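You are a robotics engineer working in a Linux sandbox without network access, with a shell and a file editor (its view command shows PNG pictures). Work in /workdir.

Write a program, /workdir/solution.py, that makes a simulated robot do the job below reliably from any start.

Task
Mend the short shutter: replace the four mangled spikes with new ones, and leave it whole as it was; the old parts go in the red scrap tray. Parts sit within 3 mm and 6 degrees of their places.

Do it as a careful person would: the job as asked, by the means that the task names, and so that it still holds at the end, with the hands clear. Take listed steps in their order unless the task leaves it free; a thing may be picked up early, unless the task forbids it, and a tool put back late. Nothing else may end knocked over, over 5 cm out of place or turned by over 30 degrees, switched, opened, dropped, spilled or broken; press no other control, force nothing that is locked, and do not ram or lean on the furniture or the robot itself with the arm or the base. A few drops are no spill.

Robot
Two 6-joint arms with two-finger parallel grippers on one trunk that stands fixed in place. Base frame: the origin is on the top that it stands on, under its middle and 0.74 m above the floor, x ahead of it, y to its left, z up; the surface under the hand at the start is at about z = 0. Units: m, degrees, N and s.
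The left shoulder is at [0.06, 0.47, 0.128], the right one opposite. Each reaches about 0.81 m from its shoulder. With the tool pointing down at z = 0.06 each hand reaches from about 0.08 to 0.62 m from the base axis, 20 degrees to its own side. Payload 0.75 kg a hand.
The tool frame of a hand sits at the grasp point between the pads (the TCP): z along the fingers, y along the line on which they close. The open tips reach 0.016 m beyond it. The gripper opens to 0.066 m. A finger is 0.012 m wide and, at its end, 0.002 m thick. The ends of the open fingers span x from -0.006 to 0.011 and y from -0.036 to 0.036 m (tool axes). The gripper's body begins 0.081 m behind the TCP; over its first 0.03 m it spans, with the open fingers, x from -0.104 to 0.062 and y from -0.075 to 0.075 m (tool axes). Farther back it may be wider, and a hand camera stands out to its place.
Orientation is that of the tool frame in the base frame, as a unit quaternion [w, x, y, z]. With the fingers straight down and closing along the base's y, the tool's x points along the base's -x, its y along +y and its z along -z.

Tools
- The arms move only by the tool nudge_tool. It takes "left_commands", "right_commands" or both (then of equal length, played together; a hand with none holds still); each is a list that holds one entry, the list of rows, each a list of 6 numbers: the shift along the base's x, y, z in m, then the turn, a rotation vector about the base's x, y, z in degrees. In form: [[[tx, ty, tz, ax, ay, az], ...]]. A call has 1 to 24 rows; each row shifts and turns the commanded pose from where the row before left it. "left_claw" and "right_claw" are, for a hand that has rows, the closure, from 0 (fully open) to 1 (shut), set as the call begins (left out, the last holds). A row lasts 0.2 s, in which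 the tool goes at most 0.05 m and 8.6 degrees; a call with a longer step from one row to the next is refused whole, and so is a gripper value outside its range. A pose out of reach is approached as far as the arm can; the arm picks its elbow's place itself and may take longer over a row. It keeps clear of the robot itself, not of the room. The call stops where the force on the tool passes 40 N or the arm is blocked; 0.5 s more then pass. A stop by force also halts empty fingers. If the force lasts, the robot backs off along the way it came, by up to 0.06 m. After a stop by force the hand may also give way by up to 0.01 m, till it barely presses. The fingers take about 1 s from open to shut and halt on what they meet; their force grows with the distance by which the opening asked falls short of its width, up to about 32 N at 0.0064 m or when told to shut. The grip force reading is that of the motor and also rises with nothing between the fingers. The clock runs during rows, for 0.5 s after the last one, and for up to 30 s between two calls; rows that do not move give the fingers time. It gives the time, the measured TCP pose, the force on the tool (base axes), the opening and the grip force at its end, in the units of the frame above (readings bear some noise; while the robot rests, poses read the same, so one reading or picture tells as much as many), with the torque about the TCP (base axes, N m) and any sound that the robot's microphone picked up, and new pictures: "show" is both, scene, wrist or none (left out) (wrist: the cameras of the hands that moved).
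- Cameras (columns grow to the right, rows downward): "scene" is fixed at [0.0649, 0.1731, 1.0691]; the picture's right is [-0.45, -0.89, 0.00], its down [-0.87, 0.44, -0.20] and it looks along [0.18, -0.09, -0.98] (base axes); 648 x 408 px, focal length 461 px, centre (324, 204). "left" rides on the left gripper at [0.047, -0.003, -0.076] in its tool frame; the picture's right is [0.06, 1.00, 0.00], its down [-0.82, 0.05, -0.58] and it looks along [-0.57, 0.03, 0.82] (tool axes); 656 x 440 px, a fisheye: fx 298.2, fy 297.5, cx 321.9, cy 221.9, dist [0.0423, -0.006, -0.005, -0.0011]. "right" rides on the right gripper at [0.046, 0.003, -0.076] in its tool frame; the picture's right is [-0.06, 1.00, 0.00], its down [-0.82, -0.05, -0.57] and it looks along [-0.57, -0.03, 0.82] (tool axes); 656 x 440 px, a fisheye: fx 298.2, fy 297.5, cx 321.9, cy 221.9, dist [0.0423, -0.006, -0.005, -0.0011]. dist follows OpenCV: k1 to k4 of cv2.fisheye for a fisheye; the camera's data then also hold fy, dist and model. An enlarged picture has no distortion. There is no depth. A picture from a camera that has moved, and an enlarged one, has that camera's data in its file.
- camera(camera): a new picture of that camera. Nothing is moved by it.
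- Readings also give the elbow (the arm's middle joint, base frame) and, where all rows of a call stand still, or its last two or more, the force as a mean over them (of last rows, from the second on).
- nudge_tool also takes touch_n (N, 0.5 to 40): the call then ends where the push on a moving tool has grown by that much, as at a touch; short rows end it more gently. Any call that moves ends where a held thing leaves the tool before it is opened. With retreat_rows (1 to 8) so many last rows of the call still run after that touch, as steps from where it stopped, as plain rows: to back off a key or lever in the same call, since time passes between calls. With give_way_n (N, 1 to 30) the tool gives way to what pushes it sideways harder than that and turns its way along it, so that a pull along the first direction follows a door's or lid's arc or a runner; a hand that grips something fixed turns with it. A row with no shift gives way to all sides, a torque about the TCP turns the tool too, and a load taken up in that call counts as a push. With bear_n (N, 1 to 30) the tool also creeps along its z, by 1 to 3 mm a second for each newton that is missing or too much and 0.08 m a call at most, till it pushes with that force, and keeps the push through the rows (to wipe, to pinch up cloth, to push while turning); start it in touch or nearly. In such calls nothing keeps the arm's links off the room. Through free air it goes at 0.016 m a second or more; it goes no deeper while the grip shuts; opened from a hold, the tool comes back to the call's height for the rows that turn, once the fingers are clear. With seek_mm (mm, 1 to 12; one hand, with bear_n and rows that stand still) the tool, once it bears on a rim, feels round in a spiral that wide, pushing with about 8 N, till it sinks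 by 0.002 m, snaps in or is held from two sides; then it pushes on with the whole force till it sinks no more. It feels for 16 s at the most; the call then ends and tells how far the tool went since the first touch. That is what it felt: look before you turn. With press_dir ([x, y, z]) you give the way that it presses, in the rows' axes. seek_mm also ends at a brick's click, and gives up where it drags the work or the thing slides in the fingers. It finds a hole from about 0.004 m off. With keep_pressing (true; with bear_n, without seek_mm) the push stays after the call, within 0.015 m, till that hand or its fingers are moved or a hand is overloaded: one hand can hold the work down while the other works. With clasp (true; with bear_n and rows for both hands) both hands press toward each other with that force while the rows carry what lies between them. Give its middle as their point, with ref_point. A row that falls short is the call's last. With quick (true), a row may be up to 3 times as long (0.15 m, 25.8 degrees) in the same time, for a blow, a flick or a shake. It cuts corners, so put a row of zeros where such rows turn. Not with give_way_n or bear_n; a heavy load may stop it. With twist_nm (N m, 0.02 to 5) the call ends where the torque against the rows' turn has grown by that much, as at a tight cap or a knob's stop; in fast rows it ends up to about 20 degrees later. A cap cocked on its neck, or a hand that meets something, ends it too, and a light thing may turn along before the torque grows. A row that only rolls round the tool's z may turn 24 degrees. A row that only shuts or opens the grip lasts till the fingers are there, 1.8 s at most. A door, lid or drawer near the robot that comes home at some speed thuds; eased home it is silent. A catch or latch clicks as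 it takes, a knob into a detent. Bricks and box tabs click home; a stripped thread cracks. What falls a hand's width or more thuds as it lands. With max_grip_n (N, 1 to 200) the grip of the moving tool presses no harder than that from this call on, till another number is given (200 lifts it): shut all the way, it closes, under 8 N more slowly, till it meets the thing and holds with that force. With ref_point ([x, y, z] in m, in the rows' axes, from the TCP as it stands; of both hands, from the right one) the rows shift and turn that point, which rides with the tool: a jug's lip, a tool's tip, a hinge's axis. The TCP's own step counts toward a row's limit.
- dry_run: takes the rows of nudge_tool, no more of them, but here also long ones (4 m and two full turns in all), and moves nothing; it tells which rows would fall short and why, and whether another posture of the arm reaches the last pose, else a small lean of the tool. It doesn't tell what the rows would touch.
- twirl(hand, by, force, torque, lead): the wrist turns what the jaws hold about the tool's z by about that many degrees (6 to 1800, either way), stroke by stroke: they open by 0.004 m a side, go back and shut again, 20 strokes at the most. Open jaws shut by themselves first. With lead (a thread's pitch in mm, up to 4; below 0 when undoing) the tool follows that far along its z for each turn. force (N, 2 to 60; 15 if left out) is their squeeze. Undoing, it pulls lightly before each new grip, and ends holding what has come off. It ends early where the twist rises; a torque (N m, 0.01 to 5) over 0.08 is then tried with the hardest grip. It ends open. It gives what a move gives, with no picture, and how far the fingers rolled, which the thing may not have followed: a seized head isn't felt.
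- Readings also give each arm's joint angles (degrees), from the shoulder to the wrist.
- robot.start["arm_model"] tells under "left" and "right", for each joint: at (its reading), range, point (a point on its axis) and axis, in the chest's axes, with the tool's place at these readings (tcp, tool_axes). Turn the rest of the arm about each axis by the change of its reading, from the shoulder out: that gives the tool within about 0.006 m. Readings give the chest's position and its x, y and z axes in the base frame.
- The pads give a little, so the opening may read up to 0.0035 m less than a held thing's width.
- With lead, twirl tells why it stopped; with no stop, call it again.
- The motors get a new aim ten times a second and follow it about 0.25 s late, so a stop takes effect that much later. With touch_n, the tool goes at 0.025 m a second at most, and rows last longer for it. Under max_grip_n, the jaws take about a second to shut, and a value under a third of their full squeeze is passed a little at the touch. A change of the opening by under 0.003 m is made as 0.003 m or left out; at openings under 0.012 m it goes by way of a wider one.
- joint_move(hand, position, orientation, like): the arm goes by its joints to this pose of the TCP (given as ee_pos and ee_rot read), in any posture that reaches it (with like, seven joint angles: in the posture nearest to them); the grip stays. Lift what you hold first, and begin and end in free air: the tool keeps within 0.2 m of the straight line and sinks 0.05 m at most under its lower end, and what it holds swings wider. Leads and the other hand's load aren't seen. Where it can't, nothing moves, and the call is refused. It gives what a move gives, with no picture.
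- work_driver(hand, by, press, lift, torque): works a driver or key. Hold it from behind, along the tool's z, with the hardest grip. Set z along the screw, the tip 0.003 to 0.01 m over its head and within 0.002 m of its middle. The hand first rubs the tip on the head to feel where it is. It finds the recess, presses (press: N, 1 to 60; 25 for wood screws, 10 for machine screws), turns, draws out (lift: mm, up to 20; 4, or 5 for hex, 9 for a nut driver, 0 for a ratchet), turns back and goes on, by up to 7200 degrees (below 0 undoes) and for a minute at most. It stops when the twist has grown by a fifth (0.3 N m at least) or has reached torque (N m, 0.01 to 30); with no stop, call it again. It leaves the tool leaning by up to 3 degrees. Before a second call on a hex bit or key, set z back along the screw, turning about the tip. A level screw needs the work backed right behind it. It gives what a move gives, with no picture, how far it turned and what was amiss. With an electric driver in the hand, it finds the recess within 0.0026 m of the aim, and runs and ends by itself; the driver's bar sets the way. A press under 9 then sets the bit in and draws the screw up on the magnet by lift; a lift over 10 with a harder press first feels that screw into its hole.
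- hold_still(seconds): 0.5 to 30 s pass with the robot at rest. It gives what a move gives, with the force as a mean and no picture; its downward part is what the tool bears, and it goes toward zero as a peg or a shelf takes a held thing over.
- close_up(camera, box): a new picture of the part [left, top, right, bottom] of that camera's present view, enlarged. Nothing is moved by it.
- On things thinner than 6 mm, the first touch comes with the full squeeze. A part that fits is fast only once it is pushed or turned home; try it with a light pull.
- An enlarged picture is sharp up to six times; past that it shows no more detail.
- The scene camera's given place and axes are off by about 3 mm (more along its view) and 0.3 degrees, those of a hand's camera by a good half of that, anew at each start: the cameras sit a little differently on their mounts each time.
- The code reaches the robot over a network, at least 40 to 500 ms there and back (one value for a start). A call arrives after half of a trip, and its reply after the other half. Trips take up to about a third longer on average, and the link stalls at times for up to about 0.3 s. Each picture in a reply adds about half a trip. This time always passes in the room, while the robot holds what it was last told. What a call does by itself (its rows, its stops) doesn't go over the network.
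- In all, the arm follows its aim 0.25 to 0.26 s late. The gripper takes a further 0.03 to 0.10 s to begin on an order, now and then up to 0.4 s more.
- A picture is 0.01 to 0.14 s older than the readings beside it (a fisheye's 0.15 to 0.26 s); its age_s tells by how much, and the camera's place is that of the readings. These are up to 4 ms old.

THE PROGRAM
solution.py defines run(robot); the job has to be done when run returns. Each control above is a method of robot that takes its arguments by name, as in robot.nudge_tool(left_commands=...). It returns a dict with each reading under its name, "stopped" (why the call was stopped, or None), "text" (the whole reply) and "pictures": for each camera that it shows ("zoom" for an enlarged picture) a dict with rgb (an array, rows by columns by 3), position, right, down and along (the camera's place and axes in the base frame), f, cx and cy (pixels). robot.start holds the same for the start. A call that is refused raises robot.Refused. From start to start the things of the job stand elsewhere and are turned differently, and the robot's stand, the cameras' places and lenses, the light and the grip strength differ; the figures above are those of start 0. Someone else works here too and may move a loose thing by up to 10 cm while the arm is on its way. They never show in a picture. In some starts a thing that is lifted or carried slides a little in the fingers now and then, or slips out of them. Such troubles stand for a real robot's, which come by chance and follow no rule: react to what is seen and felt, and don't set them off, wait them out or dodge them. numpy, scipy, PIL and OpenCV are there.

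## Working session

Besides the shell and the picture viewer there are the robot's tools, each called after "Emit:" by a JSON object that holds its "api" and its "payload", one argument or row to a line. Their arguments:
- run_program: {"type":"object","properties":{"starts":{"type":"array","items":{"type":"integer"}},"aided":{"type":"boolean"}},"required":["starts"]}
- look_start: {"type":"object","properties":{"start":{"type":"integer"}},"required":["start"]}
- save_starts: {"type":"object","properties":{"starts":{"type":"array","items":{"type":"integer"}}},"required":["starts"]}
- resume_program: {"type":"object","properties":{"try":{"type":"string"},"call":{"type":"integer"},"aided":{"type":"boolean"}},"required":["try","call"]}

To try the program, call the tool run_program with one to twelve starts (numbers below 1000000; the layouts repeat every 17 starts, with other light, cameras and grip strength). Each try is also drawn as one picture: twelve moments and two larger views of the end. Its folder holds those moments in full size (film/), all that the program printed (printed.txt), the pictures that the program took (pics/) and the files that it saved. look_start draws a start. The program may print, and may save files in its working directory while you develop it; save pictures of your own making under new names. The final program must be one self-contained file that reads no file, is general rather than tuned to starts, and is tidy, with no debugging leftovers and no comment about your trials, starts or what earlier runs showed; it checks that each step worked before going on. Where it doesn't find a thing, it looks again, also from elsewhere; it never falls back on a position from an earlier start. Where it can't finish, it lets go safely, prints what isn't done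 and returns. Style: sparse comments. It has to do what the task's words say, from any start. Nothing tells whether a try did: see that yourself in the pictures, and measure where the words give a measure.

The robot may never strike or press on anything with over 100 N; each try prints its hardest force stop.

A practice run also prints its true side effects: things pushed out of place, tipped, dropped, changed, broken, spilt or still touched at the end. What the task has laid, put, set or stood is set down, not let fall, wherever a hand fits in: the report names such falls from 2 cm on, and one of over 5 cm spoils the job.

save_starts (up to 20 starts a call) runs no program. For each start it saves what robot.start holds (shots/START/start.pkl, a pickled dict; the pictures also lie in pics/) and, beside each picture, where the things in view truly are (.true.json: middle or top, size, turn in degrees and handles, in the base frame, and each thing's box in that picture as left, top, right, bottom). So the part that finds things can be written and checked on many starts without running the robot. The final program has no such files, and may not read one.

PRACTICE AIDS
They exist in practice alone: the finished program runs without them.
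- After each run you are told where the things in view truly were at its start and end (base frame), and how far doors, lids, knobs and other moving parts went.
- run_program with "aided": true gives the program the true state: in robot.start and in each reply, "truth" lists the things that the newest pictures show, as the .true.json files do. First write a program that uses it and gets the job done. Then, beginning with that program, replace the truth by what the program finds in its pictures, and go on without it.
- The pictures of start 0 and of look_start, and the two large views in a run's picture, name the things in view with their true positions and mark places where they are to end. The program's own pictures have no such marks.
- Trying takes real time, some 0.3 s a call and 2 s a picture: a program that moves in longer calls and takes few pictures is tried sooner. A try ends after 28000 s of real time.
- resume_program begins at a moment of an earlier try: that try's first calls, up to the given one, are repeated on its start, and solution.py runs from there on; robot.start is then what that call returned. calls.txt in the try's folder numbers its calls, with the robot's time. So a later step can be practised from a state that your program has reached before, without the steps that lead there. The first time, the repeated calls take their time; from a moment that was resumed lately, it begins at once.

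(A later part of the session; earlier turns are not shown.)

```bash
cd /workdir; cat dev/src/e_job.py
```

```text
def grip_point(lean, depth):
    """The point between the pads that lies depth above the fingers' lowest corner at that lean."""
    a = np.radians(lean)
    return np.array([0.0045, 0, FINGER_END[0, 2] - (depth - 0.0045 * np.sin(a)) / np.cos(a)])


def sight_point(distance):
    """The tool-frame point that the hand's camera sees clear of the fingers at that distance."""
    return np.array([0.047 - 0.16 * distance, 0, distance - 0.076])


def hanging(head, swing):
    return spike_at(head, [np.sin(np.radians(swing)), 0, np.cos(np.radians(swing))])


def by_shank(held):
    return np.linalg.norm(held[:3, 3] - grip_point(0, 0.008)) > 0.015


def upright(held, hole, yaw, height):
    """The pose that holds the spike upright with its tip that high over the hole."""
    rotation = attitude(yaw, swing_of(held))
    rotation = turn(np.cross(rotation @ held[:3, 2], -UP)) @ rotation
    return hand_at(hole + height * UP, rotation, carry(held, TIP * UP))


def laying(held, end, yaw):
    """The poses that lay the held spike down short of the point end, along yaw.

    A spike that hangs by its head is set on its tip and then turns in the fingers.
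    """
    swing = swing_of(held)
    if by_shank(held):
        lean = swing - 85 * np.sign(swing)
        pose = hand_at(end - LANE / 2 * level(yaw) + 0.009 * UP, attitude(yaw, lean), middle_of(held))
        return [raised(pose, 0.02), pose]
    poses = []
    for share in (0, 0.15, 0.3, 0.45, 0.6, 1):
        rise = np.radians(np.interp(share, (0, 1), (np.clip(45 + swing, 20, 80), 5.5)))
        head = end - (TIP * np.cos(rise) + 0.014 * share) * level(yaw) + (0.003 + TIP * np.sin(rise)) * UP
        poses.append(hand_at(head, attitude(yaw, 45 - 28 * share), held[:3, 3]))
    return poses


def taking(spike, along, turned, lean, roll):
    """The poses that grip a lying spike that far from its head and lift it."""
    rotation = turn(np.radians(roll) * spike[:3, 2]) @ attitude(heading(spike[:3, 2]) + turned, lean)
    pose = hand_at(carry(spike, along * UP), rotation, grip_point(lean, 0.009 - 0.1 * along))
    return pose, raised(pose, 0.06)


def righting(held, wall, yaw, lean):
    """The poses that push the tip of a spike that points ahead against the wall, till it hangs plumb."""
    poses = []
    for share in np.linspace(0, 1, 7):
        slant = np.radians(-swing_of(held) * (1 - share))
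        head = wall - (TIP * np.sin(slant) + 0.003 * share) * level(yaw) + TIP * np.cos(slant) * UP
        poses.append(hand_at(head, attitude(yaw, lean * share), held[:3, 3]))
    return poses


class Job:
    EMPTY_Z, LADEN_Z = 0.155, 0.195
    HEAD_GRIP = np.array([0.004, 0, 0.005])
    # Views for the calibration: the place on the shutter, then distance, turn and lean.
    SIGHTS = [(-0.03, 0.15, 0.26, 0, 5), (-0.08, 0.1, 0.2, 30, 10), (0.03, 0.07, 0.21, -30, 25),
              (0.0, 0.1, 0.3, 0, 10), (0.05, 0.15, 0.24, 20, 10), (-0.06, 0.16, 0.2, -30, 20)]

    def __init__(self, robot):
        self.robot = robot
        self.errors = (Trouble, Slip, robot.Refused, np.linalg.LinAlgError, cv2.error)
        self.holes = dict.fromkeys(CORNERS, 'old')  # then 'empty', 'new' and 'home'
        self.lying = []  # spikes that lie about: whether new, and where they were last
        self.left, self.right = Arm(robot, 'left', self.lying), Arm(robot, 'right', self.lying)
        self.busy, self.uncalibrated = self.left, [self.right, self.left]
        self.first_scene, self.shutter, self.tray, self.stock = None, None, None, []
        self.scrapped, self.tray_clutter = 0, 0.0
        self.failures = 0

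    # Getting about

    @property
    def swerve(self):
        """The turn that makes a repeated step come from another side."""
        return (0, 25, -25)[self.failures % 3]

    def yaws(self, arm, place, span, scale):
        """Yaws about the arm's bearing to the place, with their costs."""
        return [(arm.bearing(place) + d, ((d - self.swerve) / scale) ** 2) for d in range(-span, span + 1, 25)]

    def choose(self, arm, choices, poses):
        choice = arm.easiest(choices, poses)
        if choice is None:
            raise Trouble('the place is out of the reach of the %s arm' % arm.side)
        return choice

    def go(self, arm, pose):
        arm.travel(pose, self.EMPTY_Z if arm.held is None else self.LADEN_Z)

    def park(self, arm):
        self.go(arm, pose_of(attitude(0, 5), [0.3, -0.5 * arm.sign, 0.28]))

    def use(self, arm):
        if self.busy is not arm:
            self.park(self.busy)
        self.busy = arm
        return arm

    def grasp(self, arm, spike, new, widths=(0.015, 0.021)):
        arm.shut()
        if not widths[0] < arm.gap < widths[1]:
            raise Trouble('the fingers missed the spike')
        arm.held, arm.held_new = np.linalg.inv(arm.pose) @ spike, new
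        arm.held[1, 3] = 0

    def release(self, arm):
        arm.held = None
        arm.open(arm.gap + 0.01)

    def withdraw(self, arm):
        if arm.held is None:
            arm.open(0.03)
        height = self.EMPTY_Z if arm.held is None else self.LADEN_Z
        if arm.pose[2, 3] < height:
            arm.rise(height)

    # Looking

    def scene(self):
        self.park(self.busy)
        picture = self.robot.camera(camera='scene')['pictures']['scene']
        view = View(picture, camera_pose(picture))
        self.first_scene = self.first_scene or view
        return view

    def survey(self, arm, target, distance, yaw=None, lean=10):
        """Looks at the target from that distance, along about that yaw."""
        yaw = self.swerve + (arm.bearing(target) if yaw is None else yaw)

        def poses(choice):
            return [hand_at(target, attitude(*choice), sight_point(distance))]

        choices = [((yaw + d, tilt), (d / 40) ** 2 + ((tilt - lean) / 25) ** 2)
                   for d in range(-120, 121, 20) for tilt in range(0, 41, 10)]
        self.go(self.use(arm), *poses(self.choose(arm, choices, poses)))
        return arm.look(self.shutter)

    def overviews(self, arm, z, distance, yaw=None):
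        """The scene camera's view, then the hand's views of its side of the table."""
        self.use(arm)
        yield self.scene()
        for x, y in ((0.33, 0.22), (0.33, 0.38), (0.33, 0.08), (0.45, 0.3), (0.2, 0.3), (0.3, 0.5)):
            yield self.survey(arm, np.array([x, -arm.sign * y, z]), distance, yaw)

    def locate(self):
        for view in self.overviews(self.right, RAIL_Z, 0.33):
            self.shutter = find_shutter(view)
            if self.shutter is not None:
                self.tray, self.stock = find_tray(view), find_stock(view)
                return
        raise Trouble('the shutter was not found')

    def calibrate(self):
        arm, good = self.uncalibrated[-1], 0
        for x, y, distance, turned, lean in self.SIGHTS:
            target = carry(self.shutter, [x, -arm.sign * y, RAIL_Z])
            good += self.survey(arm, target, distance, arm.bearing(target) - arm.sign * turned, lean).anchored
            if good == 3:
                return self.uncalibrated.pop()
        raise Trouble('the %s hand does not make out the shutter' % arm.side)

    def hole(self, corner):
        return carry(self.shutter, [*(HOLES * corner), RAIL_Z])

    def inspect(self, corner, least_lean=0):
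        """Brings the hand over the hole and notes what is in it; gives the arm, its yaw and its lean."""
        arm = self.use(self.left if corner[1] > 0 else self.right)
        hole = self.hole(corner)
        head = np.r_[hole[:2], SEATED_Z]

        def poses(choice):
            pose = hand_at(head, attitude(*choice), grip_point(choice[1], 0.0068))
            return raised(pose, 0.04), pose, raised(pose, 0.088)

        choices = [((yaw, lean), cost + lean / 20)
                   for yaw, cost in self.yaws(arm, hole, 25, 27) for lean in range(least_lean, 41, 5)]
        choice = self.choose(arm, choices, poses)
        arm.open(0.034)
        self.go(arm, poses(choice)[0])
        state = hole_state(arm.zoom(arm.look(self.shutter), [head], 50), hole)
        if state is None:
            raise Trouble('the %s hole is not in sight' % CORNERS[corner])
        self.holes[corner] = state
        return arm, *choice

    def look_at_tray(self):
        if self.tray is not None:
            with suppress(Trouble):
                return self.follow_tray(self.tray)
        for view in self.overviews(self.right, 0, 0.29, 70):
            tray = find_tray(view)
            if tray is not None:
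                return self.follow_tray(tray)
        raise Trouble('the red tray was not found')

    def follow_tray(self, tray):
        for _ in range(3):
            view = self.survey(self.right, tray[:3, 3] * [1, 1, 0], 0.29, 70)
            before, tray = tray, find_tray(view)
            if tray is None:
                break
            self.tray = tray
            if apart(tray[:3, 3], before[:3, 3]) < 0.025:
                return view
        raise Trouble('the red tray is not where it was')

    def tray_has_gained(self):
        """Whether one more spike lies in the tray; it is then counted."""
        covered = clutter(self.look_at_tray(), self.tray)
        gained = covered > self.tray_clutter + 0.008
        if gained:
            self.scrapped, self.tray_clutter = self.scrapped + 1, covered
        return gained

    # Taking out

    def pull(self, corner, new=False):
        """Draws the spike out of the hole by its head."""
        arm, yaw, lean = self.inspect(corner, 25 * new)
        if self.holes[corner] != ('new' if new else 'old'):
            return
        head, point = np.r_[self.hole(corner)[:2], SEATED_Z], grip_point(lean, 0.0068)
        pose = hand_at(head, attitude(yaw, lean), point)
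        arm.approach(pose, point, (0.022, 0.011, 0.004))
        arm.bear(2, 0.009)
        astray = carry(arm.pose, point) - head
        if abs(astray @ level(yaw)) > 0.0028 or astray[2] > 0.003:
            raise Trouble('the fingers came down beside the head')
        self.grasp(arm, spike_at(head, -UP), new)
        self.holes[corner] = 'empty'
        for _ in range(4):
            with suppress(Stop):
                arm.move(raised(pose, 0.035), stride=0.003)
            if arm.pose[2, 3] > pose[2, 3] + 0.015:
                return arm.move(raised(pose, 0.088))
        arm.forget_load()
        raise Trouble('the %s spike does not come out' % CORNERS[corner])

    def hover(self, arm, end, yaws):
        """Brings the held spike over the best lane, of which end(yaw) is the far end; gives both."""
        yaw = self.choose(arm, yaws, lambda yaw: laying(arm.held, end(yaw), yaw))
        self.go(arm, raised(laying(arm.held, end(yaw), yaw)[0], 0.03))
        return end(yaw), yaw

    def lay(self, arm, end, yaw):
        first, *between, last = laying(arm.held, end, yaw)
        if between:
            arm.move(raised(first, 0.006))
            arm.shut(10)
        arm.move(*between, raised(last, 0.014), stride=0.006)
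        arm.bear(2, arm.pose[2, 3] - last[2, 3] + 0.003)
        if arm.pose[2, 3] > last[2, 3] + 0.018:
            raise Trouble('something is in the way of laying the spike down')
        self.lying.append((arm.held_new, end - LANE / 2 * level(yaw)))
        self.release(arm)
        arm.move(raised(arm.pose, 0.03))

    def lay_on_panel(self, arm):
        """Lays the held spike where both hands reach it, its tip to the right."""
        middle = carry(self.shutter, [0, np.clip(0.02 - self.shutter[1, 3], -0.05, 0.05), PANEL_Z])
        best = heading(-self.shutter[:3, 1]) + 180 * (swing_of(arm.held) > 75)
        yaws = [(best + d, (d / 45) ** 2) for d in range(-180, 180, 15)]
        self.lay(arm, *self.hover(arm, lambda yaw: middle + LANE / 2 * level(yaw), yaws))

    def scrap(self, arm):
        view, tray = self.look_at_tray(), self.tray
        yaws = [(heading(tray[:3, 0]) + d, (wrapped(d - self.swerve, 180) / 30) ** 2) for d in range(0, 360, 15)]
        end, yaw = self.hover(arm, lambda yaw: free_lane(view, tray, yaw), yaws)
        if off_tray(arm.look(None), end, yaw) > 0.3:
            raise Trouble('the red tray is no longer under the hand')
        self.lay(arm, end, yaw)
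        if self.tray_has_gained():
            self.lying.pop()

    # Spikes that lie about

    def arms_for(self, new):
        return (self.left, self.right) if new else (self.right, self.left)

    def spot(self, arm, place, new, distance, yaw=None):
        """The spike that lies about that place, or None."""
        place, half = np.r_[place[:2], ground_under(self.shutter, place)], distance / 3
        arm.open(0.034)
        view = arm.zoom(self.survey(arm, place, distance, yaw), place + ring(half))
        for z in (PANEL_Z, DECK_Z, 0.0):
            for ribs, way in find_ribs(view, np.r_[place[:2], z + 0.005], half):
                spike = fit_lying(view, ribs, way, is_new if new else is_old)
                if spike is None or abs(ground_under(self.shutter, middle_of(spike)) - z) > 0.006:
                    continue
                if new or self.tray is None or not lies_within(self.tray, TRAY, middle_of(spike)):
                    return spike
        return None

    def hunt(self, places, new):
        for place in places:
            for arm in self.arms_for(new):
                if apart(place, arm.kin.shoulder) < 0.68:
                    with suppress(Trouble):
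                        spike = self.spot(arm, place, new, 0.23)
                        if spike is not None:
                            return spike
                        break
        return None

    def has_landed(self, place, new):
        """Whether the spike that was lost at the place has fallen into a hole, the block or the tray."""
        for corner, state in self.holes.items():
            if state == 'empty' and apart(self.hole(corner), place) < 0.03:
                self.inspect(corner)
                if self.holes[corner] != 'empty':
                    return True
        if new:
            return any(apart(head, place) < 0.02 for head in find_stock(self.scene()))
        return self.tray_has_gained()

    def gather(self):
        """Finds the last of the lying spikes and picks it up."""
        new, place = self.lying[-1]
        spike = self.hunt([place], new)
        if spike is None and not self.has_landed(place, new):
            spike = self.hunt(likely_places(self.first_scene, self.scene(), place), new)
        if spike is None:
            return self.lying.pop()
        self.lying[-1] = new, middle_of(spike)
        for arm in self.arms_for(new):
            grip = arm.easiest(self.grips(arm, spike, new), lambda grip: taking(spike, *grip))
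            if grip is not None:
                return self.pick_up(arm, spike, new, grip)
        raise Trouble('a spike lies out of reach')

    def is_clear(self, pose):
        """Whether the fingers clear the shutter, its deck and the tray's rim."""
        for point in carry(pose, FINGER_FLANKS):
            on_rim = self.tray is not None and (lies_within(self.tray, TRAY + 0.004, point)
                                                and not lies_within(self.tray, TRAY - 0.008, point))
            if point[2] < (TRAY_RIM_Z if on_rim else ground_under(self.shutter, point)):
                return False
        return True

    def grips(self, arm, spike, new):
        """The grips that suit a lying spike, with their costs; off the flat panel, a new one goes by its head."""
        flat = lies_within(self.shutter, PANEL, spike[:3, 3])
        best = 0.036 if flat else (0.02, 0.02, 0.036, 0.055)[self.failures % 4]
        choices = product((0.02, 0.036, 0.055), (0, 180), (0, 10, 20, 30), (0, -15, 15, -28, 28))
        grips = [((along, turned, lean, roll), 2 + abs(along - best) / 0.01 + lean / 30 + abs(roll) / 8)
                 for along, turned, lean, roll in choices]
        if flat and new and arm is self.left:
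            grips += [((0, 0, lean, 0), (40 - lean) / 20) for lean in (30, 35, 40)]
        return [(grip, cost) for grip, cost in grips if self.is_clear(taking(spike, *grip)[0])]

    def pick_up(self, arm, spike, new, grip):
        along, turned = grip[:2]
        spike = self.spot(arm, middle_of(spike), new, 0.19, heading(spike[:3, 2]) + turned - self.swerve)
        if spike is None:
            raise Trouble('the lying spike is no longer in sight')
        pose, above = taking(spike, *grip)
        point = carry(np.linalg.inv(pose) @ spike, along * UP)
        if along:
            arm.open(0.026 if lies_within(self.shutter, PANEL, spike[:3, 3]) else 0.012)
        self.go(arm, raised(pose, max(0.04, 0.11 - pose[2, 3])))
        arm.move(raised(pose, 0.03), stride=0.005)
        arm.approach(pose, point, (0.022, 0.014, 0.008), 0.001)
        arm.bear(2, 0.024)
        self.grasp(arm, raised(spike, arm.pose[2, 3] - pose[2, 3]), new, (0.002, 0.012) if along else (0.015, 0.021))
        self.lying.pop()
        arm.move(above)

    def right_up(self, arm, lean):
        """Turns a spike that was picked up by its head in the fingers, against the shutter's side."""
        def poses(choice):
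            return righting(arm.held, carry(self.shutter, [*choice[0], DECK_Z + 0.008]), choice[1], lean)

        ahead = heading(self.shutter[:3, 0])
        choices = [(((-SHUTTER[0], y), ahead), 0) for y in (-0.08, 0, 0.08, 0.16)]
        choices += [(((x, SHUTTER[1]), ahead - 90), 0.2) for x in (-0.04, 0.04)]
        choice = self.choose(arm, choices, poses)
        arc, back = poses(choice), np.r_[-0.012 * level(choice[1]), 0, 0, 0]
        self.go(arm, raised(nudged(arc[0], back), 0.03))
        arm.move(nudged(arc[0], back))
        arm.shut(10)
        arm.move(*arc, stride=0.005)
        arm.shut()
        arm.held = hanging(arm.held[:3, 3], lean)
        arm.move(raised(nudged(arc[-1], back), 0.03))

    # Putting in

    def lean_for(self, arm, corner):
        """The lean at which the hand best holds a spike for that hole; None if the hole is too far."""
        hole = self.hole(corner)

        def poses(choice):
            return [upright(hanging(self.HEAD_GRIP, choice[0]), hole, choice[1], height) for height in (0.04, -0.065)]

        choices = [((lean, arm.bearing(hole) + d), ((lean - 25) / 50) ** 2 + (d / 60) ** 2)
                   for lean in range(10, 41, 3) for d in range(-50, 51, 25)]
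        choice = arm.easiest(choices, poses, 0.6)
        return choice and choice[0]

    def supply(self, corner):
        """Gets a new spike for the hole; where the left hand cannot reach, from the hole beside it."""
        lean = self.lean_for(self.left, corner)
        if lean is None and corner[0] > 0:
            return self.pull((-1, corner[1]), new=True)
        arm = self.use(self.left)
        arm.open(0.04)
        views = self.overviews(arm, STOCK_Z, 0.24, -70)
        while not self.fetch(arm, lean or 40):
            view = next(views, None)
            if view is None:
                raise Trouble('no new spike was found')
            self.stock = find_stock(view)

    def fetch(self, arm, lean):
        """Takes one of the spikes last seen in the block by its head; tells whether it found one."""
        def poses(choice):
            pose = hand_at(choice[0], attitude(choice[1], lean), self.HEAD_GRIP)
            return pose, raised(pose, 0.1)

        for _ in range(6):
            choice = arm.easiest([((head, yaw), cost - head[0]) for head in self.stock
                                  for yaw, cost in self.yaws(arm, head, 125, 90)], poses)
            if choice is None:
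                break
            expected, yaw = choice
            self.go(arm, raised(poses(choice)[0], 0.04))
            view = arm.look(self.shutter)
            seen = find_stock(view)
            self.stock = [head for head in self.stock if apart(head, expected) > 0.025]
            head = min(seen, key=lambda head: apart(head, expected), default=None)
            if head is None or apart(head, expected) > 0.02:
                self.stock = seen or self.stock
                continue
            spike = fit_standing(arm.zoom(view, [head, head - 0.045 * UP], 40), head)
            if spike is not None:
                pose = poses((spike[:3, 3], yaw))[0]
                arm.approach(pose, self.HEAD_GRIP, (0.02, 0.008, 0))
                self.grasp(arm, spike, True)
                arm.move(raised(pose, 0.02))
                arm.move(raised(pose, 0.05))
                return True
        return False

    def measure(self, arm, hole, yaw):
        """Finds the held spike in the hand, and the hole under it, in one picture."""
        inward = level(yaw + 90) * np.sign(level(yaw + 90) @ (self.shutter[:3, 3] - hole))
        places = [(0.012, 0), (0.012, 0), (-0.012, 0), (0, -0.014), (0.02, 0.01), (-0.02, -0.01)]
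        for k, (aside, ahead) in enumerate(places):
            pose = upright(arm.held, hole + aside * inward + ahead * level(yaw), yaw, 0.03 + 0.002 * k)
            if k:
                arm.move(pose)
            else:
                self.go(arm, pose)
            view, tool = arm.look(self.shutter), arm.pose
            view = arm.zoom(view, [*carry(tool @ arm.held, [-0.012 * UP, (TIP + 0.02) * UP]), hole])
            held, seen = fit_held(view, tool, arm.held), find_hole(view, hole)
            if held is not None:
                arm.held = held
                if seen is not None and angle_between((tool @ held)[:3, 2], -UP) < 10:
                    return seen
        raise Trouble('the spike or its hole is not in sight')

    def insert(self, arm, corner):
        """Guides the held spike down into the hole and lets it go."""
        hole = self.hole(corner)
        yaw = self.choose(arm, self.yaws(arm, hole, 50, 60),
                          lambda yaw: [upright(arm.held, hole, yaw, height) for height in (0.03, -0.065)])
        hole = self.measure(arm, hole, yaw)
        pose, tip = upright(arm.held, hole, yaw, 0), carry(arm.held, TIP * UP)
        full = min(carry(pose, FINGER_END)[:, 2].min() - RAIL_Z - 0.004, 0.066)

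        def depth():
            return RAIL_Z - carry(arm.pose, tip)[2]

        arm.approach(pose, tip, (0.022, 0.013, 0.006))
        arm.aim(raised(pose, -0.006), tip)
        arm.bear(4, 0.012)
        if depth() < 0.01:
            raise Trouble('the spike missed the %s hole' % CORNERS[corner])
        arm.move(raised(pose, -depth() - 0.015), stride=0.005)
        for _ in range(4):
            before = depth()
            if before < full - 0.005:
                with suppress(Stop):
                    arm.move(raised(arm.pose, max(before - full, -0.02)), stride=0.005)
            if depth() < before + 0.001:
                break
        if depth() < 0.045:
            raise Trouble('the spike does not go into the %s hole' % CORNERS[corner])
        self.holes[corner] = 'new'
        self.release(arm)
        arm.move(raised(arm.pose, 0.03))

    def press(self, corner):
        """Presses the spike home with the shut fingers, till it snaps in."""
        arm, yaw, lean = self.inspect(corner)
        if self.holes[corner] != 'new':
            return
        top = np.r_[self.hole(corner)[:2], SEATED_Z + HEAD_HALF]
        pose = hand_at(top, attitude(yaw, lean), FINGER_END[0] - [0.001 if lean else 0.005, 0, 0])
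        arm.shut()
        arm.heard = ''
        arm.approach(pose, FINGER_END[0], (0.025, 0.014), 0.002)
        for force in (8, 16, 24, 30, 30):
            if 'snap' not in arm.heard:
                arm.bear(force, 0.018)
        with suppress(Stop):
            for _ in range(3):
                if 'snap' not in arm.heard:
                    arm.move(raised(arm.pose, -0.004), stride=0.001)
        height = arm.pose[2, 3] - pose[2, 3]
        if 'snap' not in arm.heard and (abs(height) > 0.003 or not self.failures):
            raise Trouble('the %s spike does not snap in' % CORNERS[corner])
        self.holes[corner] = 'home'
        arm.move(raised(pose, 0.04))

    # The whole job

    def deliver(self, arm):
        empty = [corner for corner, state in self.holes.items() if state == 'empty']
        if not arm.held_new and arm is self.right:
            return self.scrap(arm)
        if not arm.held_new or by_shank(arm.held) or not empty or self.failures > 2:
            return self.lay_on_panel(arm)
        corner = empty[0 if arm is self.left else -1]
        if swing_of(arm.held) < -20:
            return self.right_up(arm, self.lean_for(arm, corner) or 40)
        return self.insert(arm, corner)

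    def next_step(self):
        if self.shutter is None:
            return [self.locate]
        if self.uncalibrated:
            return [self.calibrate]
        if self.busy.held is not None:
            return [self.deliver, self.busy]
        if self.lying:
            return [self.gather]
        for side in (-1, 1):
            for state, step in (('empty', self.supply), ('old', self.pull), ('new', self.press)):
                for corner in ((-1, side), (1, side)):
                    if self.holes[corner] == state:
                        return [step, corner]
        return None

    def mend(self):
        for _ in range(90):
            try:
                if self.failures:
                    self.withdraw(self.busy)
                step = self.next_step()
                if step is None:
                    return
                step[0](*step[1:])
                self.failures = 0
            except self.errors as trouble:
                self.failures += 1
                if self.failures > 6:
                    print('Giving up:', trouble)
                    return

    def retire(self, arm):
        """Sets down what the hand still holds, and takes it clear."""
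        with suppress(*self.errors):
            if arm.held is not None:
                self.withdraw(arm)
                self.lay_on_panel(arm)
        with suppress(*self.errors):
            if arm.held is not None:
                for _ in range(3):
                    arm.bear(2, 0.06)
                self.release(arm)
        for _ in range(3):
            with suppress(*self.errors):
                self.withdraw(arm)
                return self.park(arm)

    def report(self):
        faults = {'old': 'still holds its old spike', 'empty': 'is empty', 'new': 'has a loose spike'}
        for corner, state in self.holes.items():
            if state in faults:
                print('Not done: the %s hole %s.' % (CORNERS[corner], faults[state]))
        if self.scrapped < len(CORNERS):
            print('Not done: only %d of the old spikes were seen into the tray.' % self.scrapped)


def run(robot):
    job = Job(robot)
    try:
        job.mend()
    finally:
        job.retire(job.busy)
        job.report()
```

Emit:
{"api": "run_program", "payload": {
  "starts": [710974,301581,843423,416435,902925,786238,954539,841320,743435]
}}

```text
start 710974: the program ran to its end; ended at 591 s after 294 calls; force stops 0; side effects: none; picture: runs/027_start710974/film.png
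truly, at the start (base frame, m): short shutter middle [0.348, 0.1, 0.067], turned -90.0 degrees; blue spike middle [0.252, 0.382, 0.045], turned -94.0 degrees; blue spike middle [0.301, 0.378, 0.045], turned -94.0 degrees; blue spike middle [0.353, 0.374, 0.045], turned -94.0 degrees; blue spike middle [0.407, 0.37, 0.045], turned -94.0 degrees; mangled spike middle [0.258, 0.24, 0.046], turned -90.0 degrees; mangled spike middle [0.438, 0.24, 0.046], turned -90.0 degrees; mangled spike middle [0.258, -0.04, 0.046], turned -90.0 degrees; mangled spike middle [0.438, -0.04, 0.046], turned -90.0 degrees; spike tray top [0.325, -0.214, 0.004], turned -78.0 degrees; tank cover middle [0.433, -0.425, 0.02], turned -90.0 degrees; thumb nut middle [0.288, -0.452, 0.008], turned -90.0 degrees; thumb nut middle [0.288, -0.51, 0.008], turned -90.0 degrees; thumb nut middle [0.288, -0.394, 0.008], turned -90.0 degrees; paint tank middle [0.328, -0.645, 0.071], turned -90.0 degrees; thumb nut middle [0.288, -0.336, 0.008], turned -90.0 degrees
truly, at the end (base frame, m): short shutter middle [0.348, 0.101, 0.067], turned -90.0 degrees; blue spike middle [0.438, 0.24, 0.046], turned -35.0 degrees; blue spike middle [0.258, 0.24, 0.046], turned -111.0 degrees; blue spike middle [0.438, -0.04, 0.046], turned -111.0 degrees; blue spike middle [0.258, -0.04, 0.046], turned 168.0 degrees; mangled spike middle [0.329, -0.187, 0.011], turned 99.0 degrees; mangled spike middle [0.335, -0.249, 0.011], turned -103.0 degrees; mangled spike middle [0.325, -0.233, 0.011], turned 120.0 degrees; mangled spike middle [0.322, -0.215, 0.011], turned -94.0 degrees; spike tray top [0.327, -0.214, 0.004], turned -78.0 degrees; thumb nut middle [0.288, -0.51, 0.008], turned -90.0 degrees; paint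 tank middle [0.328, -0.645, 0.071], turned -90.0 degrees; thumb nut middle [0.288, -0.452, 0.008], turned -90.0 degrees; thumb nut middle [0.288, -0.394, 0.008], turned -90.0 degrees; flat brown box inner wall middle [0.303, 0.546, 0.002], turned to -0.0 degrees (shut 90.0, open 0.0); flat brown box wall top middle [0.303, 0.575, 0.002], turned to -0.0 degrees (shut 90.0, open 0.0)
truly, parts that move: flat brown box inner wall turns from 90 (shut) to 0 (open) degrees: -0 at the start, -0 to -0 on the way, -0 at the end; flat brown box wall top turns from 90 (shut) to 0 (open) degrees: -0 at the start, -0 to -0 on the way, -0 at the end; flat brown box front wall turns from 90 (shut) to 0 (open) degrees: -0 at the start, -0 to -0 on the way, -0 at the end; flat brown box left front ear turns from 90 (shut) to 0 (open) degrees: -0 at the start, -0 to -0 on the way, -0 at the end; flat brown box right front ear turns from 90 (shut) to 0 (open) degrees: -0 at the start, -0 to -0 on the way, -0 at the end

start 301581: the program ran to its end; ended at 591 s after 294 calls; force stops 0; side effects: none; picture: runs/027_start301581/film.png
truly, at the start (base frame, m): short shutter middle [0.348, 0.15, 0.067], turned -90.0 degrees; blue spike middle [0.248, 0.493, 0.045], turned -112.0 degrees; blue spike middle [0.294, 0.475, 0.045], turned -112.0 degrees; blue spike middle [0.343, 0.456, 0.045], turned -112.0 degrees; blue spike middle [0.393, 0.436, 0.045], turned -112.0 degrees; mangled spike middle [0.258, 0.29, 0.046], turned -90.0 degrees; mangled spike middle [0.438, 0.29, 0.046], turned -90.0 degrees; mangled spike middle [0.258, 0.01, 0.046], turned -90.0 degrees; mangled spike middle [0.438, 0.01, 0.046], turned -90.0 degrees; spike tray top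 [0.41, -0.157, 0.004], turned -91.0 degrees; paint tank middle [0.328, -0.595, 0.071], turned -90.0 degrees; thumb nut middle [0.288, -0.46, 0.008], turned -90.0 degrees; tank cover middle [0.433, -0.375, 0.02], turned -90.0 degrees; thumb nut middle [0.288, -0.402, 0.008], turned -90.0 degrees; thumb nut middle [0.288, -0.344, 0.008], turned -90.0 degrees; thumb nut middle [0.288, -0.286, 0.008], turned -90.0 degrees
truly, at the end (base frame, m): short shutter middle [0.348, 0.15, 0.067], turned -90.0 degrees; blue spike middle [0.438, 0.29, 0.046], turned -135.0 degrees; blue spike middle [0.258, 0.29, 0.046], turned -145.0 degrees; blue spike middle [0.438, 0.01, 0.046], turned 178.0 degrees; blue spike middle [0.258, 0.01, 0.046], turned 161.0 degrees; mangled spike middle [0.405, -0.19, 0.011], turned -103.0 degrees; mangled spike middle [0.416, -0.136, 0.011], turned 88.0 degrees; mangled spike middle [0.41, -0.174, 0.011], turned -125.0 degrees; mangled spike middle [0.418, -0.153, 0.011], turned -103.0 degrees; spike tray top [0.411, -0.157, 0.004], turned -91.0 degrees; paint tank middle [0.328, -0.595, 0.071], turned -90.0 degrees; drilled block middle [0.32, 0.463, 0.02], turned -112.0 degrees; thumb nut middle [0.288, -0.46, 0.008], turned -90.0 degrees; flat brown box inner wall middle [0.303, 0.596, 0.002], turned to -0.0 degrees (shut 90.0, open 0.0); thumb nut middle [0.288, -0.402, 0.008], turned -90.0 degrees; flat brown box wall top middle [0.303, 0.625, 0.002], turned to -0.0 degrees (shut 90.0, open 0.0)
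truly, parts that move: flat brown box inner wall turns from 90 (shut) to 0 (open) degrees: -0 at the start, -0 to -0 on the way, -0 at the end; flat brown box wall top turns from 90 (shut) to 0 (open) degrees: -0 at the start, -0 to -0 on the way, -0 at the end; flat brown box front wall turns from 90 (shut) to 0 (open) degrees: -0 at the start, -0 to -0 on the way, -0 at the end; flat brown box left front ear turns from 90 (shut) to 0 (open) degrees: -0 at the start, -0 to -0 on the way, -0 at the end; flat brown box right front ear turns from 90 (shut) to 0 (open) degrees: -0 at the start, -0 to -0 on the way, -0 at the end

start 843423: the program ran to its end; ended at 513 s after 303 calls; force stops 0; side effects: none; picture: runs/027_start843423/film.png
truly, at the start (base frame, m): short shutter middle [0.298, 0.15, 0.067], turned -90.0 degrees; blue spike middle [0.208, 0.439, 0.045], turned -65.0 degrees; blue spike middle [0.253, 0.459, 0.045], turned -65.0 degrees; blue spike middle [0.3, 0.481, 0.045], turned -65.0 degrees; blue spike middle [0.349, 0.504, 0.045], turned -65.0 degrees; mangled spike middle [0.208, 0.29, 0.046], turned -90.0 degrees; mangled spike middle [0.388, 0.29, 0.046], turned -90.0 degrees; mangled spike middle [0.208, 0.01, 0.046], turned -90.0 degrees; mangled spike middle [0.388, 0.01, 0.046], turned -90.0 degrees; spike tray top [0.326, -0.176, 0.004], turned -99.0 degrees; drilled block middle [0.277, 0.471, 0.02], turned -65.0 degrees; paint tank middle [0.278, -0.595, 0.071], turned -90.0 degrees; tank cover middle [0.383, -0.375, 0.02], turned -90.0 degrees; leaflet middle [0.592, -0.595, 0.133], turned -90.0 degrees; thumb nut middle [0.238, -0.46, 0.008], turned -90.0 degrees; thumb nut middle [0.238, -0.402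, 0.008], turned -90.0 degrees
truly, at the end (base frame, m): short shutter middle [0.298, 0.15, 0.067], turned -90.0 degrees; blue spike middle [0.388, 0.29, 0.046], turned 11.0 degrees; blue spike middle [0.208, 0.29, 0.046], turned -110.0 degrees; blue spike middle [0.388, 0.01, 0.046], turned -69.0 degrees; blue spike middle [0.208, 0.01, 0.046], turned 177.0 degrees; mangled spike middle [0.328, -0.151, 0.011], turned 95.0 degrees; mangled spike middle [0.332, -0.169, 0.011], turned 73.0 degrees; mangled spike middle [0.322, -0.186, 0.011], turned -105.0 degrees; mangled spike middle [0.318, -0.201, 0.011], turned -98.0 degrees; spike tray top [0.328, -0.176, 0.004], turned -99.0 degrees; paint tank middle [0.278, -0.595, 0.071], turned -90.0 degrees; drilled block middle [0.28, 0.471, 0.02], turned -64.0 degrees; thumb nut middle [0.238, -0.46, 0.008], turned -90.0 degrees; thumb nut middle [0.238, -0.402, 0.008], turned -90.0 degrees; flat brown box inner wall middle [0.253, 0.596, 0.002], turned to -0.0 degrees (shut 90.0, open 0.0); flat brown box wall top middle [0.253, 0.625, 0.002], turned to -0.0 degrees (shut 90.0, open 0.0)
truly, parts that move: flat brown box inner wall turns from 90 (shut) to 0 (open) degrees: -0 at the start, -0 to -0 on the way, -0 at the end; flat brown box wall top turns from 90 (shut) to 0 (open) degrees: -0 at the start, -0 to -0 on the way, -0 at the end; flat brown box front wall turns from 90 (shut) to 0 (open) degrees: -0 at the start, -0 to -0 on the way, -0 at the end; flat brown box right front ear turns from 90 (shut) to 0 (open) degrees: -0 at the start, -0 to -0 on the way, -0 at the end; flat brown box left front ear turns from 90 (shut) to 0 (open) degrees: -0 at the start, -0 to -0 on the way, -0 at the end

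start 416435: the program ran to its end; ended at 521 s after 302 calls; force stops 0; side effects: none; picture: runs/027_start416435/film.png
truly, at the start (base frame, m): short shutter middle [0.348, 0.1, 0.067], turned -90.0 degrees; blue spike middle [0.257, 0.407, 0.045], turned -103.0 degrees; blue spike middle [0.306, 0.396, 0.045], turned -103.0 degrees; blue spike middle [0.356, 0.384, 0.045], turned -103.0 degrees; blue spike middle [0.409, 0.371, 0.045], turned -103.0 degrees; mangled spike middle [0.258, 0.24, 0.046], turned -90.0 degrees; mangled spike middle [0.438, 0.24, 0.046], turned -90.0 degrees; mangled spike middle [0.258, -0.04, 0.046], turned -90.0 degrees; mangled spike middle [0.438, -0.04, 0.046], turned -90.0 degrees; spike tray top [0.269, -0.203, 0.004], turned -84.0 degrees; drilled block middle [0.332, 0.39, 0.02], turned -103.0 degrees; flat brown box inner wall middle [0.303, 0.546, 0.002], turned to -0.0 degrees (shut 90.0, open 0.0); flat brown box wall top middle [0.303, 0.575, 0.002], turned to -0.0 degrees (shut 90.0, open 0.0); red scrap tray middle [0.269, -0.203, 0.014], turned -84.0 degrees; flat brown box front wall middle [0.303, 0.605, 0.002], turned to -0.0 degrees (shut 90.0, open 0.0); flat brown box right front ear middle [0.416, 0.606, 0.002], turned to -0.0 degrees (shut 90.0, open 0.0)
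truly, at the end (base frame, m): short shutter middle [0.348, 0.1, 0.067], turned -90.0 degrees; blue spike middle [0.438, 0.24, 0.046], turned -167.0 degrees; blue spike middle [0.258, 0.24, 0.046], turned -113.0 degrees; blue spike middle [0.438, -0.04, 0.046], turned -165.0 degrees; blue spike middle [0.258, -0.04, 0.046], turned -130.0 degrees; mangled spike middle [0.276, -0.234, 0.011], turned 99.0 degrees; mangled spike middle [0.272, -0.169, 0.011], turned 94.0 degrees; mangled spike middle [0.268, -0.22, 0.011], turned -103.0 degrees; mangled spike middle [0.267, -0.195, 0.011], turned -101.0 degrees; spike tray top [0.27, -0.203, 0.004], turned -84.0 degrees; paint tank middle [0.328, -0.645, 0.071], turned -90.0 degrees; thumb nut middle [0.288, -0.51, 0.008], turned -90.0 degrees; thumb nut middle [0.288, -0.452, 0.008], turned -90.0 degrees; flat brown box inner wall middle [0.303, 0.546, 0.002], turned to -0.0 degrees (shut 90.0, open 0.0); drilled block middle [0.333, 0.389, 0.02], turned -103.0 degrees; thumb nut middle [0.288, -0.394, 0.008], turned -90.0 degrees
truly, parts that move: flat brown box inner wall turns from 90 (shut) to 0 (open) degrees: -0 at the start, -0 to -0 on the way, -0 at the end; flat brown box wall top turns from 90 (shut) to 0 (open) degrees: -0 at the start, -0 to -0 on the way, -0 at the end; flat brown box front wall turns from 90 (shut) to 0 (open) degrees: -0 at the start, -0 to -0 on the way, -0 at the end; flat brown box right front ear turns from 90 (shut) to 0 (open) degrees: -0 at the start, -0 to -0 on the way, -0 at the end; flat brown box left front ear turns from 90 (shut) to 0 (open) degrees: -0 at the start, -0 to -0 on the way, -0 at the end

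start 902925: the program ran to its end; ended at 610 s after 323 calls; force stops 0; side effects: none; picture: runs/027_start902925/film.png
truly, at the start (base frame, m): short shutter middle [0.348, 0.0, 0.067], turned -90.0 degrees; blue spike middle [0.187, 0.33, 0.045], turned -89.0 degrees; blue spike middle [0.236, 0.331, 0.045], turned -89.0 degrees; blue spike middle [0.288, 0.333, 0.045], turned -89.0 degrees; blue spike middle [0.343, 0.334, 0.045], turned -89.0 degrees; mangled spike middle [0.258, 0.14, 0.046], turned -90.0 degrees; mangled spike middle [0.438, 0.14, 0.046], turned -90.0 degrees; mangled spike middle [0.258, -0.14, 0.046], turned -90.0 degrees; mangled spike middle [0.438, -0.14, 0.046], turned -90.0 degrees; spike tray top [0.296, -0.314, 0.004], turned -95.0 degrees; drilled block middle [0.264, 0.332, 0.02], turned -89.0 degrees; flat brown box inner wall middle [0.303, 0.446, 0.002], turned to -0.0 degrees (shut 90.0, open 0.0); flat brown box right front ear middle [0.416, 0.506, 0.002], turned to -0.0 degrees (shut 90.0, open 0.0); flat brown box wall top middle [0.303, 0.475, 0.002], turned to -0.0 degrees (shut 90.0, open 0.0); flat brown box front wall middle [0.303, 0.505, 0.002], turned to -0.0 degrees (shut 90.0, open 0.0); leaflet middle [0.602, -0.046, 0.133], turned -90.0 degrees
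truly, at the end (base frame, m): short shutter middle [0.348, 0.0, 0.067], turned -90.0 degrees; blue spike middle [0.438, 0.14, 0.046], turned -27.0 degrees; blue spike middle [0.258, 0.14, 0.046], turned -48.0 degrees; blue spike middle [0.258, -0.14, 0.046], turned -87.0 degrees; blue spike middle [0.438, -0.14, 0.046], turned -165.0 degrees; mangled spike middle [0.297, -0.337, 0.011], turned 85.0 degrees; mangled spike middle [0.292, -0.335, 0.018], turned 109.0 degrees; mangled spike middle [0.302, -0.303, 0.011], turned -113.0 degrees; mangled spike middle [0.296, -0.319, 0.011], turned -111.0 degrees; spike tray top [0.297, -0.315, 0.004], turned -94.0 degrees; thumb nut middle [0.288, -0.494, 0.008], turned -90.0 degrees; thumb nut middle [0.288, -0.552, 0.008], turned -90.0 degrees; thumb nut middle [0.288, -0.436, 0.008], turned -90.0 degrees; flat brown box front wall middle [0.303, 0.505, 0.002], turned to -0.0 degrees (shut 90.0, open 0.0); flat brown box wall top middle [0.303, 0.475, 0.002], turned to -0.0 degrees (shut 90.0, open 0.0); thumb nut middle [0.288, -0.61, 0.008], turned -90.0 degrees
truly, parts that move: flat brown box inner wall turns from 90 (shut) to 0 (open) degrees: -0 at the start, -0 to -0 on the way, -0 at the end; flat brown box right front ear turns from 90 (shut) to 0 (open) degrees: -0 at the start, -0 to -0 on the way, -0 at the end; flat brown box wall top turns from 90 (shut) to 0 (open) degrees: -0 at the start, -0 to -0 on the way, -0 at the end; flat brown box front wall turns from 90 (shut) to 0 (open) degrees: -0 at the start, -0 to -0 on the way, -0 at the end; flat brown box left front ear turns from 90 (shut) to 0 (open) degrees: -0 at the start, -0 to -0 on the way, -0 at the end

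start 786238: the program ran to its end; ended at 606 s after 295 calls; force stops 0; side effects: none; picture: runs/027_start786238/film.png
truly, at the start (base frame, m): short shutter middle [0.348, 0.1, 0.067], turned -90.0 degrees; blue spike middle [0.28, 0.373, 0.045], turned -82.0 degrees; blue spike middle [0.329, 0.38, 0.045], turned -82.0 degrees; blue spike middle [0.38, 0.387, 0.045], turned -82.0 degrees; blue spike middle [0.434, 0.394, 0.045], turned -82.0 degrees; mangled spike middle [0.258, 0.24, 0.046], turned -90.0 degrees; mangled spike middle [0.438, 0.24, 0.046], turned -90.0 degrees; mangled spike middle [0.258, -0.04, 0.046], turned -90.0 degrees; mangled spike middle [0.438, -0.04, 0.046], turned -90.0 degrees; spike tray top [0.412, -0.212, 0.004], turned -87.0 degrees; tank cover middle [0.433, -0.425, 0.02], turned -90.0 degrees; thumb nut middle [0.288, -0.452, 0.008], turned -90.0 degrees; thumb nut middle [0.288, -0.51, 0.008], turned -90.0 degrees; thumb nut middle [0.288, -0.394, 0.008], turned -90.0 degrees; paint tank middle [0.328, -0.645, 0.071], turned -90.0 degrees; thumb nut middle [0.288, -0.336, 0.008], turned -90.0 degrees
truly, at the end (base frame, m): short shutter middle [0.348, 0.1, 0.067], turned -90.0 degrees; blue spike middle [0.438, 0.24, 0.046], turned -56.0 degrees; blue spike middle [0.258, 0.24, 0.046], turned -107.0 degrees; blue spike middle [0.438, -0.04, 0.046], turned -158.0 degrees; blue spike middle [0.258, -0.04, 0.046], turned 150.0 degrees; mangled spike middle [0.412, -0.189, 0.011], turned 97.0 degrees; mangled spike middle [0.42, -0.227, 0.011], turned 83.0 degrees; mangled spike middle [0.416, -0.21, 0.011], turned -114.0 degrees; mangled spike middle [0.413, -0.236, 0.011], turned -93.0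 degrees; spike tray top [0.413, -0.212, 0.004], turned -87.0 degrees; paint tank middle [0.328, -0.645, 0.071], turned -90.0 degrees; thumb nut middle [0.288, -0.51, 0.008], turned -90.0 degrees; thumb nut middle [0.288, -0.452, 0.008], turned -90.0 degrees; flat brown box inner wall middle [0.303, 0.546, 0.002], turned to -0.0 degrees (shut 90.0, open 0.0); drilled block middle [0.356, 0.384, 0.02], turned -82.0 degrees; flat brown box wall top middle [0.303, 0.575, 0.002], turned to -0.0 degrees (shut 90.0, open 0.0)
truly, parts that move: flat brown box inner wall turns from 90 (shut) to 0 (open) degrees: -0 at the start, -0 to -0 on the way, -0 at the end; flat brown box wall top turns from 90 (shut) to 0 (open) degrees: -0 at the start, -0 to -0 on the way, -0 at the end; flat brown box front wall turns from 90 (shut) to 0 (open) degrees: -0 at the start, -0 to -0 on the way, -0 at the end; flat brown box left front ear turns from 90 (shut) to 0 (open) degrees: -0 at the start, -0 to -0 on the way, -0 at the end; flat brown box right front ear turns from 90 (shut) to 0 (open) degrees: -0 at the start, -0 to -0 on the way, -0 at the end

start 954539: the program ran to its end; ended at 536 s after 297 calls; force stops 0; side effects: none; picture: runs/027_start954539/film.png
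truly, at the start (base frame, m): short shutter middle [0.348, 0.1, 0.067], turned -90.0 degrees; blue spike middle [0.23, 0.418, 0.045], turned -107.0 degrees; blue spike middle [0.277, 0.403, 0.045], turned -107.0 degrees; blue spike middle [0.327, 0.388, 0.045], turned -107.0 degrees; blue spike middle [0.379, 0.372, 0.045], turned -107.0 degrees; mangled spike middle [0.258, 0.24, 0.046], turned -90.0 degrees; mangled spike middle [0.438, 0.24, 0.046], turned -90.0 degrees; mangled spike middle [0.258, -0.04, 0.046], turned -90.0 degrees; mangled spike middle [0.438, -0.04, 0.046], turned -90.0 degrees; spike tray top [0.437, -0.243, 0.004], turned -85.0 degrees; tank cover middle [0.433, -0.425, 0.02], turned -90.0 degrees; thumb nut middle [0.288, -0.452, 0.008], turned -90.0 degrees; thumb nut middle [0.288, -0.51, 0.008], turned -90.0 degrees; thumb nut middle [0.288, -0.394, 0.008], turned -90.0 degrees; paint tank middle [0.328, -0.645, 0.071], turned -90.0 degrees; thumb nut middle [0.288, -0.336, 0.008], turned -90.0 degrees
truly, at the end (base frame, m): short shutter middle [0.348, 0.1, 0.067], turned -90.0 degrees; blue spike middle [0.438, 0.24, 0.046], turned -102.0 degrees; blue spike middle [0.258, 0.24, 0.046], turned -135.0 degrees; blue spike middle [0.438, -0.04, 0.046], turned -99.0 degrees; blue spike middle [0.258, -0.04, 0.046], turned 179.0 degrees; mangled spike middle [0.441, -0.284, 0.011], turned -92.0 degrees; mangled spike middle [0.444, -0.251, 0.017], turned 90.0 degrees; mangled spike middle [0.438, -0.25, 0.011], turned 96.0 degrees; mangled spike middle [0.435, -0.232, 0.011], turned -107.0 degrees; spike tray top [0.439, -0.243, 0.004], turned -85.0 degrees; paint tank middle [0.328, -0.645, 0.071], turned -90.0 degrees; thumb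 nut middle [0.288, -0.51, 0.008], turned -90.0 degrees; thumb nut middle [0.288, -0.452, 0.008], turned -90.0 degrees; drilled block middle [0.312, 0.397, 0.02], turned -108.0 degrees; flat brown box inner wall middle [0.303, 0.546, 0.002], turned to -0.0 degrees (shut 90.0, open 0.0); thumb nut middle [0.288, -0.394, 0.008], turned -90.0 degrees
truly, parts that move: flat brown box inner wall turns from 90 (shut) to 0 (open) degrees: -0 at the start, -0 to -0 on the way, -0 at the end; flat brown box wall top turns from 90 (shut) to 0 (open) degrees: -0 at the start, -0 to -0 on the way, -0 at the end; flat brown box front wall turns from 90 (shut) to 0 (open) degrees: -0 at the start, -0 to -0 on the way, -0 at the end; flat brown box right front ear turns from 90 (shut) to 0 (open) degrees: -0 at the start, -0 to -0 on the way, -0 at the end; flat brown box left front ear turns from 90 (shut) to 0 (open) degrees: -0 at the start, -0 to -0 on the way, -0 at the end

start 841320: the program ran to its end; ended at 501 s after 301 calls; force stops 0; side effects: none; picture: runs/027_start841320/film.png
truly, at the start (base frame, m): short shutter middle [0.348, 0.1, 0.067], turned -90.0 degrees; blue spike middle [0.256, 0.423, 0.045], turned -105.0 degrees; blue spike middle [0.304, 0.411, 0.045], turned -105.0 degrees; blue spike middle [0.354, 0.398, 0.045], turned -105.0 degrees; blue spike middle [0.407, 0.384, 0.045], turned -105.0 degrees; mangled spike middle [0.258, 0.24, 0.046], turned -90.0 degrees; mangled spike middle [0.438, 0.24, 0.046], turned -90.0 degrees; mangled spike middle [0.258, -0.04, 0.046], turned -90.0 degrees; mangled spike middle [0.438, -0.04, 0.046], turned -90.0 degrees; spike tray top [0.336, -0.221, 0.004], turned -90.0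 degrees; tank cover middle [0.433, -0.425, 0.02], turned -90.0 degrees; thumb nut middle [0.288, -0.452, 0.008], turned -90.0 degrees; thumb nut middle [0.288, -0.51, 0.008], turned -90.0 degrees; thumb nut middle [0.288, -0.394, 0.008], turned -90.0 degrees; paint tank middle [0.328, -0.645, 0.071], turned -90.0 degrees; thumb nut middle [0.288, -0.336, 0.008], turned -90.0 degrees
truly, at the end (base frame, m): short shutter middle [0.348, 0.1, 0.067], turned -90.0 degrees; blue spike middle [0.438, 0.24, 0.046], turned -72.0 degrees; blue spike middle [0.258, 0.24, 0.046], turned -162.0 degrees; blue spike middle [0.438, -0.04, 0.046], turned -122.0 degrees; blue spike middle [0.258, -0.04, 0.046], turned -142.0 degrees; mangled spike middle [0.338, -0.199, 0.011], turned -103.0 degrees; mangled spike middle [0.339, -0.265, 0.011], turned -100.0 degrees; mangled spike middle [0.332, -0.238, 0.011], turned 108.0 degrees; mangled spike middle [0.334, -0.219, 0.011], turned -95.0 degrees; spike tray top [0.338, -0.221, 0.004], turned -90.0 degrees; paint tank middle [0.328, -0.645, 0.071], turned -90.0 degrees; thumb nut middle [0.288, -0.51, 0.008], turned -90.0 degrees; thumb nut middle [0.288, -0.452, 0.008], turned -90.0 degrees; drilled block middle [0.331, 0.406, 0.02], turned -105.0 degrees; flat brown box inner wall middle [0.303, 0.546, 0.002], turned to -0.0 degrees (shut 90.0, open 0.0); flat brown box wall top middle [0.303, 0.575, 0.002], turned to -0.0 degrees (shut 90.0, open 0.0)
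truly, parts that move: flat brown box inner wall turns from 90 (shut) to 0 (open) degrees: -0 at the start, -0 to -0 on the way, -0 at the end; flat brown box wall top turns from 90 (shut) to 0 (open) degrees: -0 at the start, -0 to -0 on the way, -0 at the end; flat brown box front wall turns from 90 (shut) to 0 (open) degrees: -0 at the start, -0 to -0 on the way, -0 at the end; flat brown box left front ear turns from 90 (shut) to 0 (open) degrees: -0 at the start, -0 to -0 on the way, -0 at the end; flat brown box right front ear turns from 90 (shut) to 0 (open) degrees: -0 at the start, -0 to -0 on the way, -0 at the end

start 743435: the program ran to its end; ended at 519 s after 296 calls; force stops 0; side effects: none; picture: runs/027_start743435/film.png
truly, at the start (base frame, m): short shutter middle [0.348, 0.1, 0.067], turned -90.0 degrees; blue spike middle [0.373, 0.398, 0.045], turned -65.0 degrees; blue spike middle [0.418, 0.419, 0.045], turned -65.0 degrees; blue spike middle [0.465, 0.44, 0.045], turned -65.0 degrees; blue spike middle [0.515, 0.463, 0.045], turned -65.0 degrees; mangled spike middle [0.258, 0.24, 0.046], turned -90.0 degrees; mangled spike middle [0.438, 0.24, 0.046], turned -90.0 degrees; mangled spike middle [0.258, -0.04, 0.046], turned -90.0 degrees; mangled spike middle [0.438, -0.04, 0.046], turned -90.0 degrees; spike tray top [0.448, -0.245, 0.004], turned -86.0 degrees; tank cover middle [0.433, -0.425, 0.02], turned -90.0 degrees; thumb nut middle [0.288, -0.452, 0.008], turned -90.0 degrees; thumb nut middle [0.288, -0.51, 0.008], turned -90.0 degrees; thumb nut middle [0.288, -0.394, 0.008], turned -90.0 degrees; paint tank middle [0.328, -0.645, 0.071], turned -90.0 degrees; thumb nut middle [0.288, -0.336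, 0.008], turned -90.0 degrees
truly, at the end (base frame, m): short shutter middle [0.349, 0.101, 0.067], turned -90.0 degrees; blue spike middle [0.438, 0.24, 0.046], turned -80.0 degrees; blue spike middle [0.258, 0.24, 0.046], turned -90.0 degrees; blue spike middle [0.438, -0.04, 0.046], turned -132.0 degrees; blue spike middle [0.258, -0.04, 0.046], turned 179.0 degrees; mangled spike middle [0.454, -0.268, 0.011], turned 92.0 degrees; mangled spike middle [0.451, -0.219, 0.011], turned 93.0 degrees; mangled spike middle [0.453, -0.244, 0.011], turned -126.0 degrees; mangled spike middle [0.446, -0.257, 0.011], turned -116.0 degrees; spike tray top [0.449, -0.245, 0.004], turned -86.0 degrees; paint tank middle [0.328, -0.645, 0.071], turned -90.0 degrees; thumb nut middle [0.288, -0.51, 0.008], turned -90.0 degrees; thumb nut middle [0.288, -0.452, 0.008], turned -90.0 degrees; flat brown box inner wall middle [0.303, 0.546, 0.002], turned to -0.0 degrees (shut 90.0, open 0.0); flat brown box wall top middle [0.303, 0.575, 0.002], turned to -0.0 degrees (shut 90.0, open 0.0); thumb nut middle [0.288, -0.394, 0.008], turned -90.0 degrees
truly, parts that move: flat brown box inner wall turns from 90 (shut) to 0 (open) degrees: -0 at the start, -0 to -0 on the way, -0 at the end; flat brown box wall top turns from 90 (shut) to 0 (open) degrees: -0 at the start, -0 to -0 on the way, -0 at the end; flat brown box front wall turns from 90 (shut) to 0 (open) degrees: -0 at the start, -0 to -0 on the way, -0 at the end; flat brown box left front ear turns from 90 (shut) to 0 (open) degrees: -0 at the start, -0 to -0 on the way, -0 at the end; flat brown box right front ear turns from 90 (shut) to 0 (open) degrees: -0 at the start, -0 to -0 on the way, -0 at the end
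```

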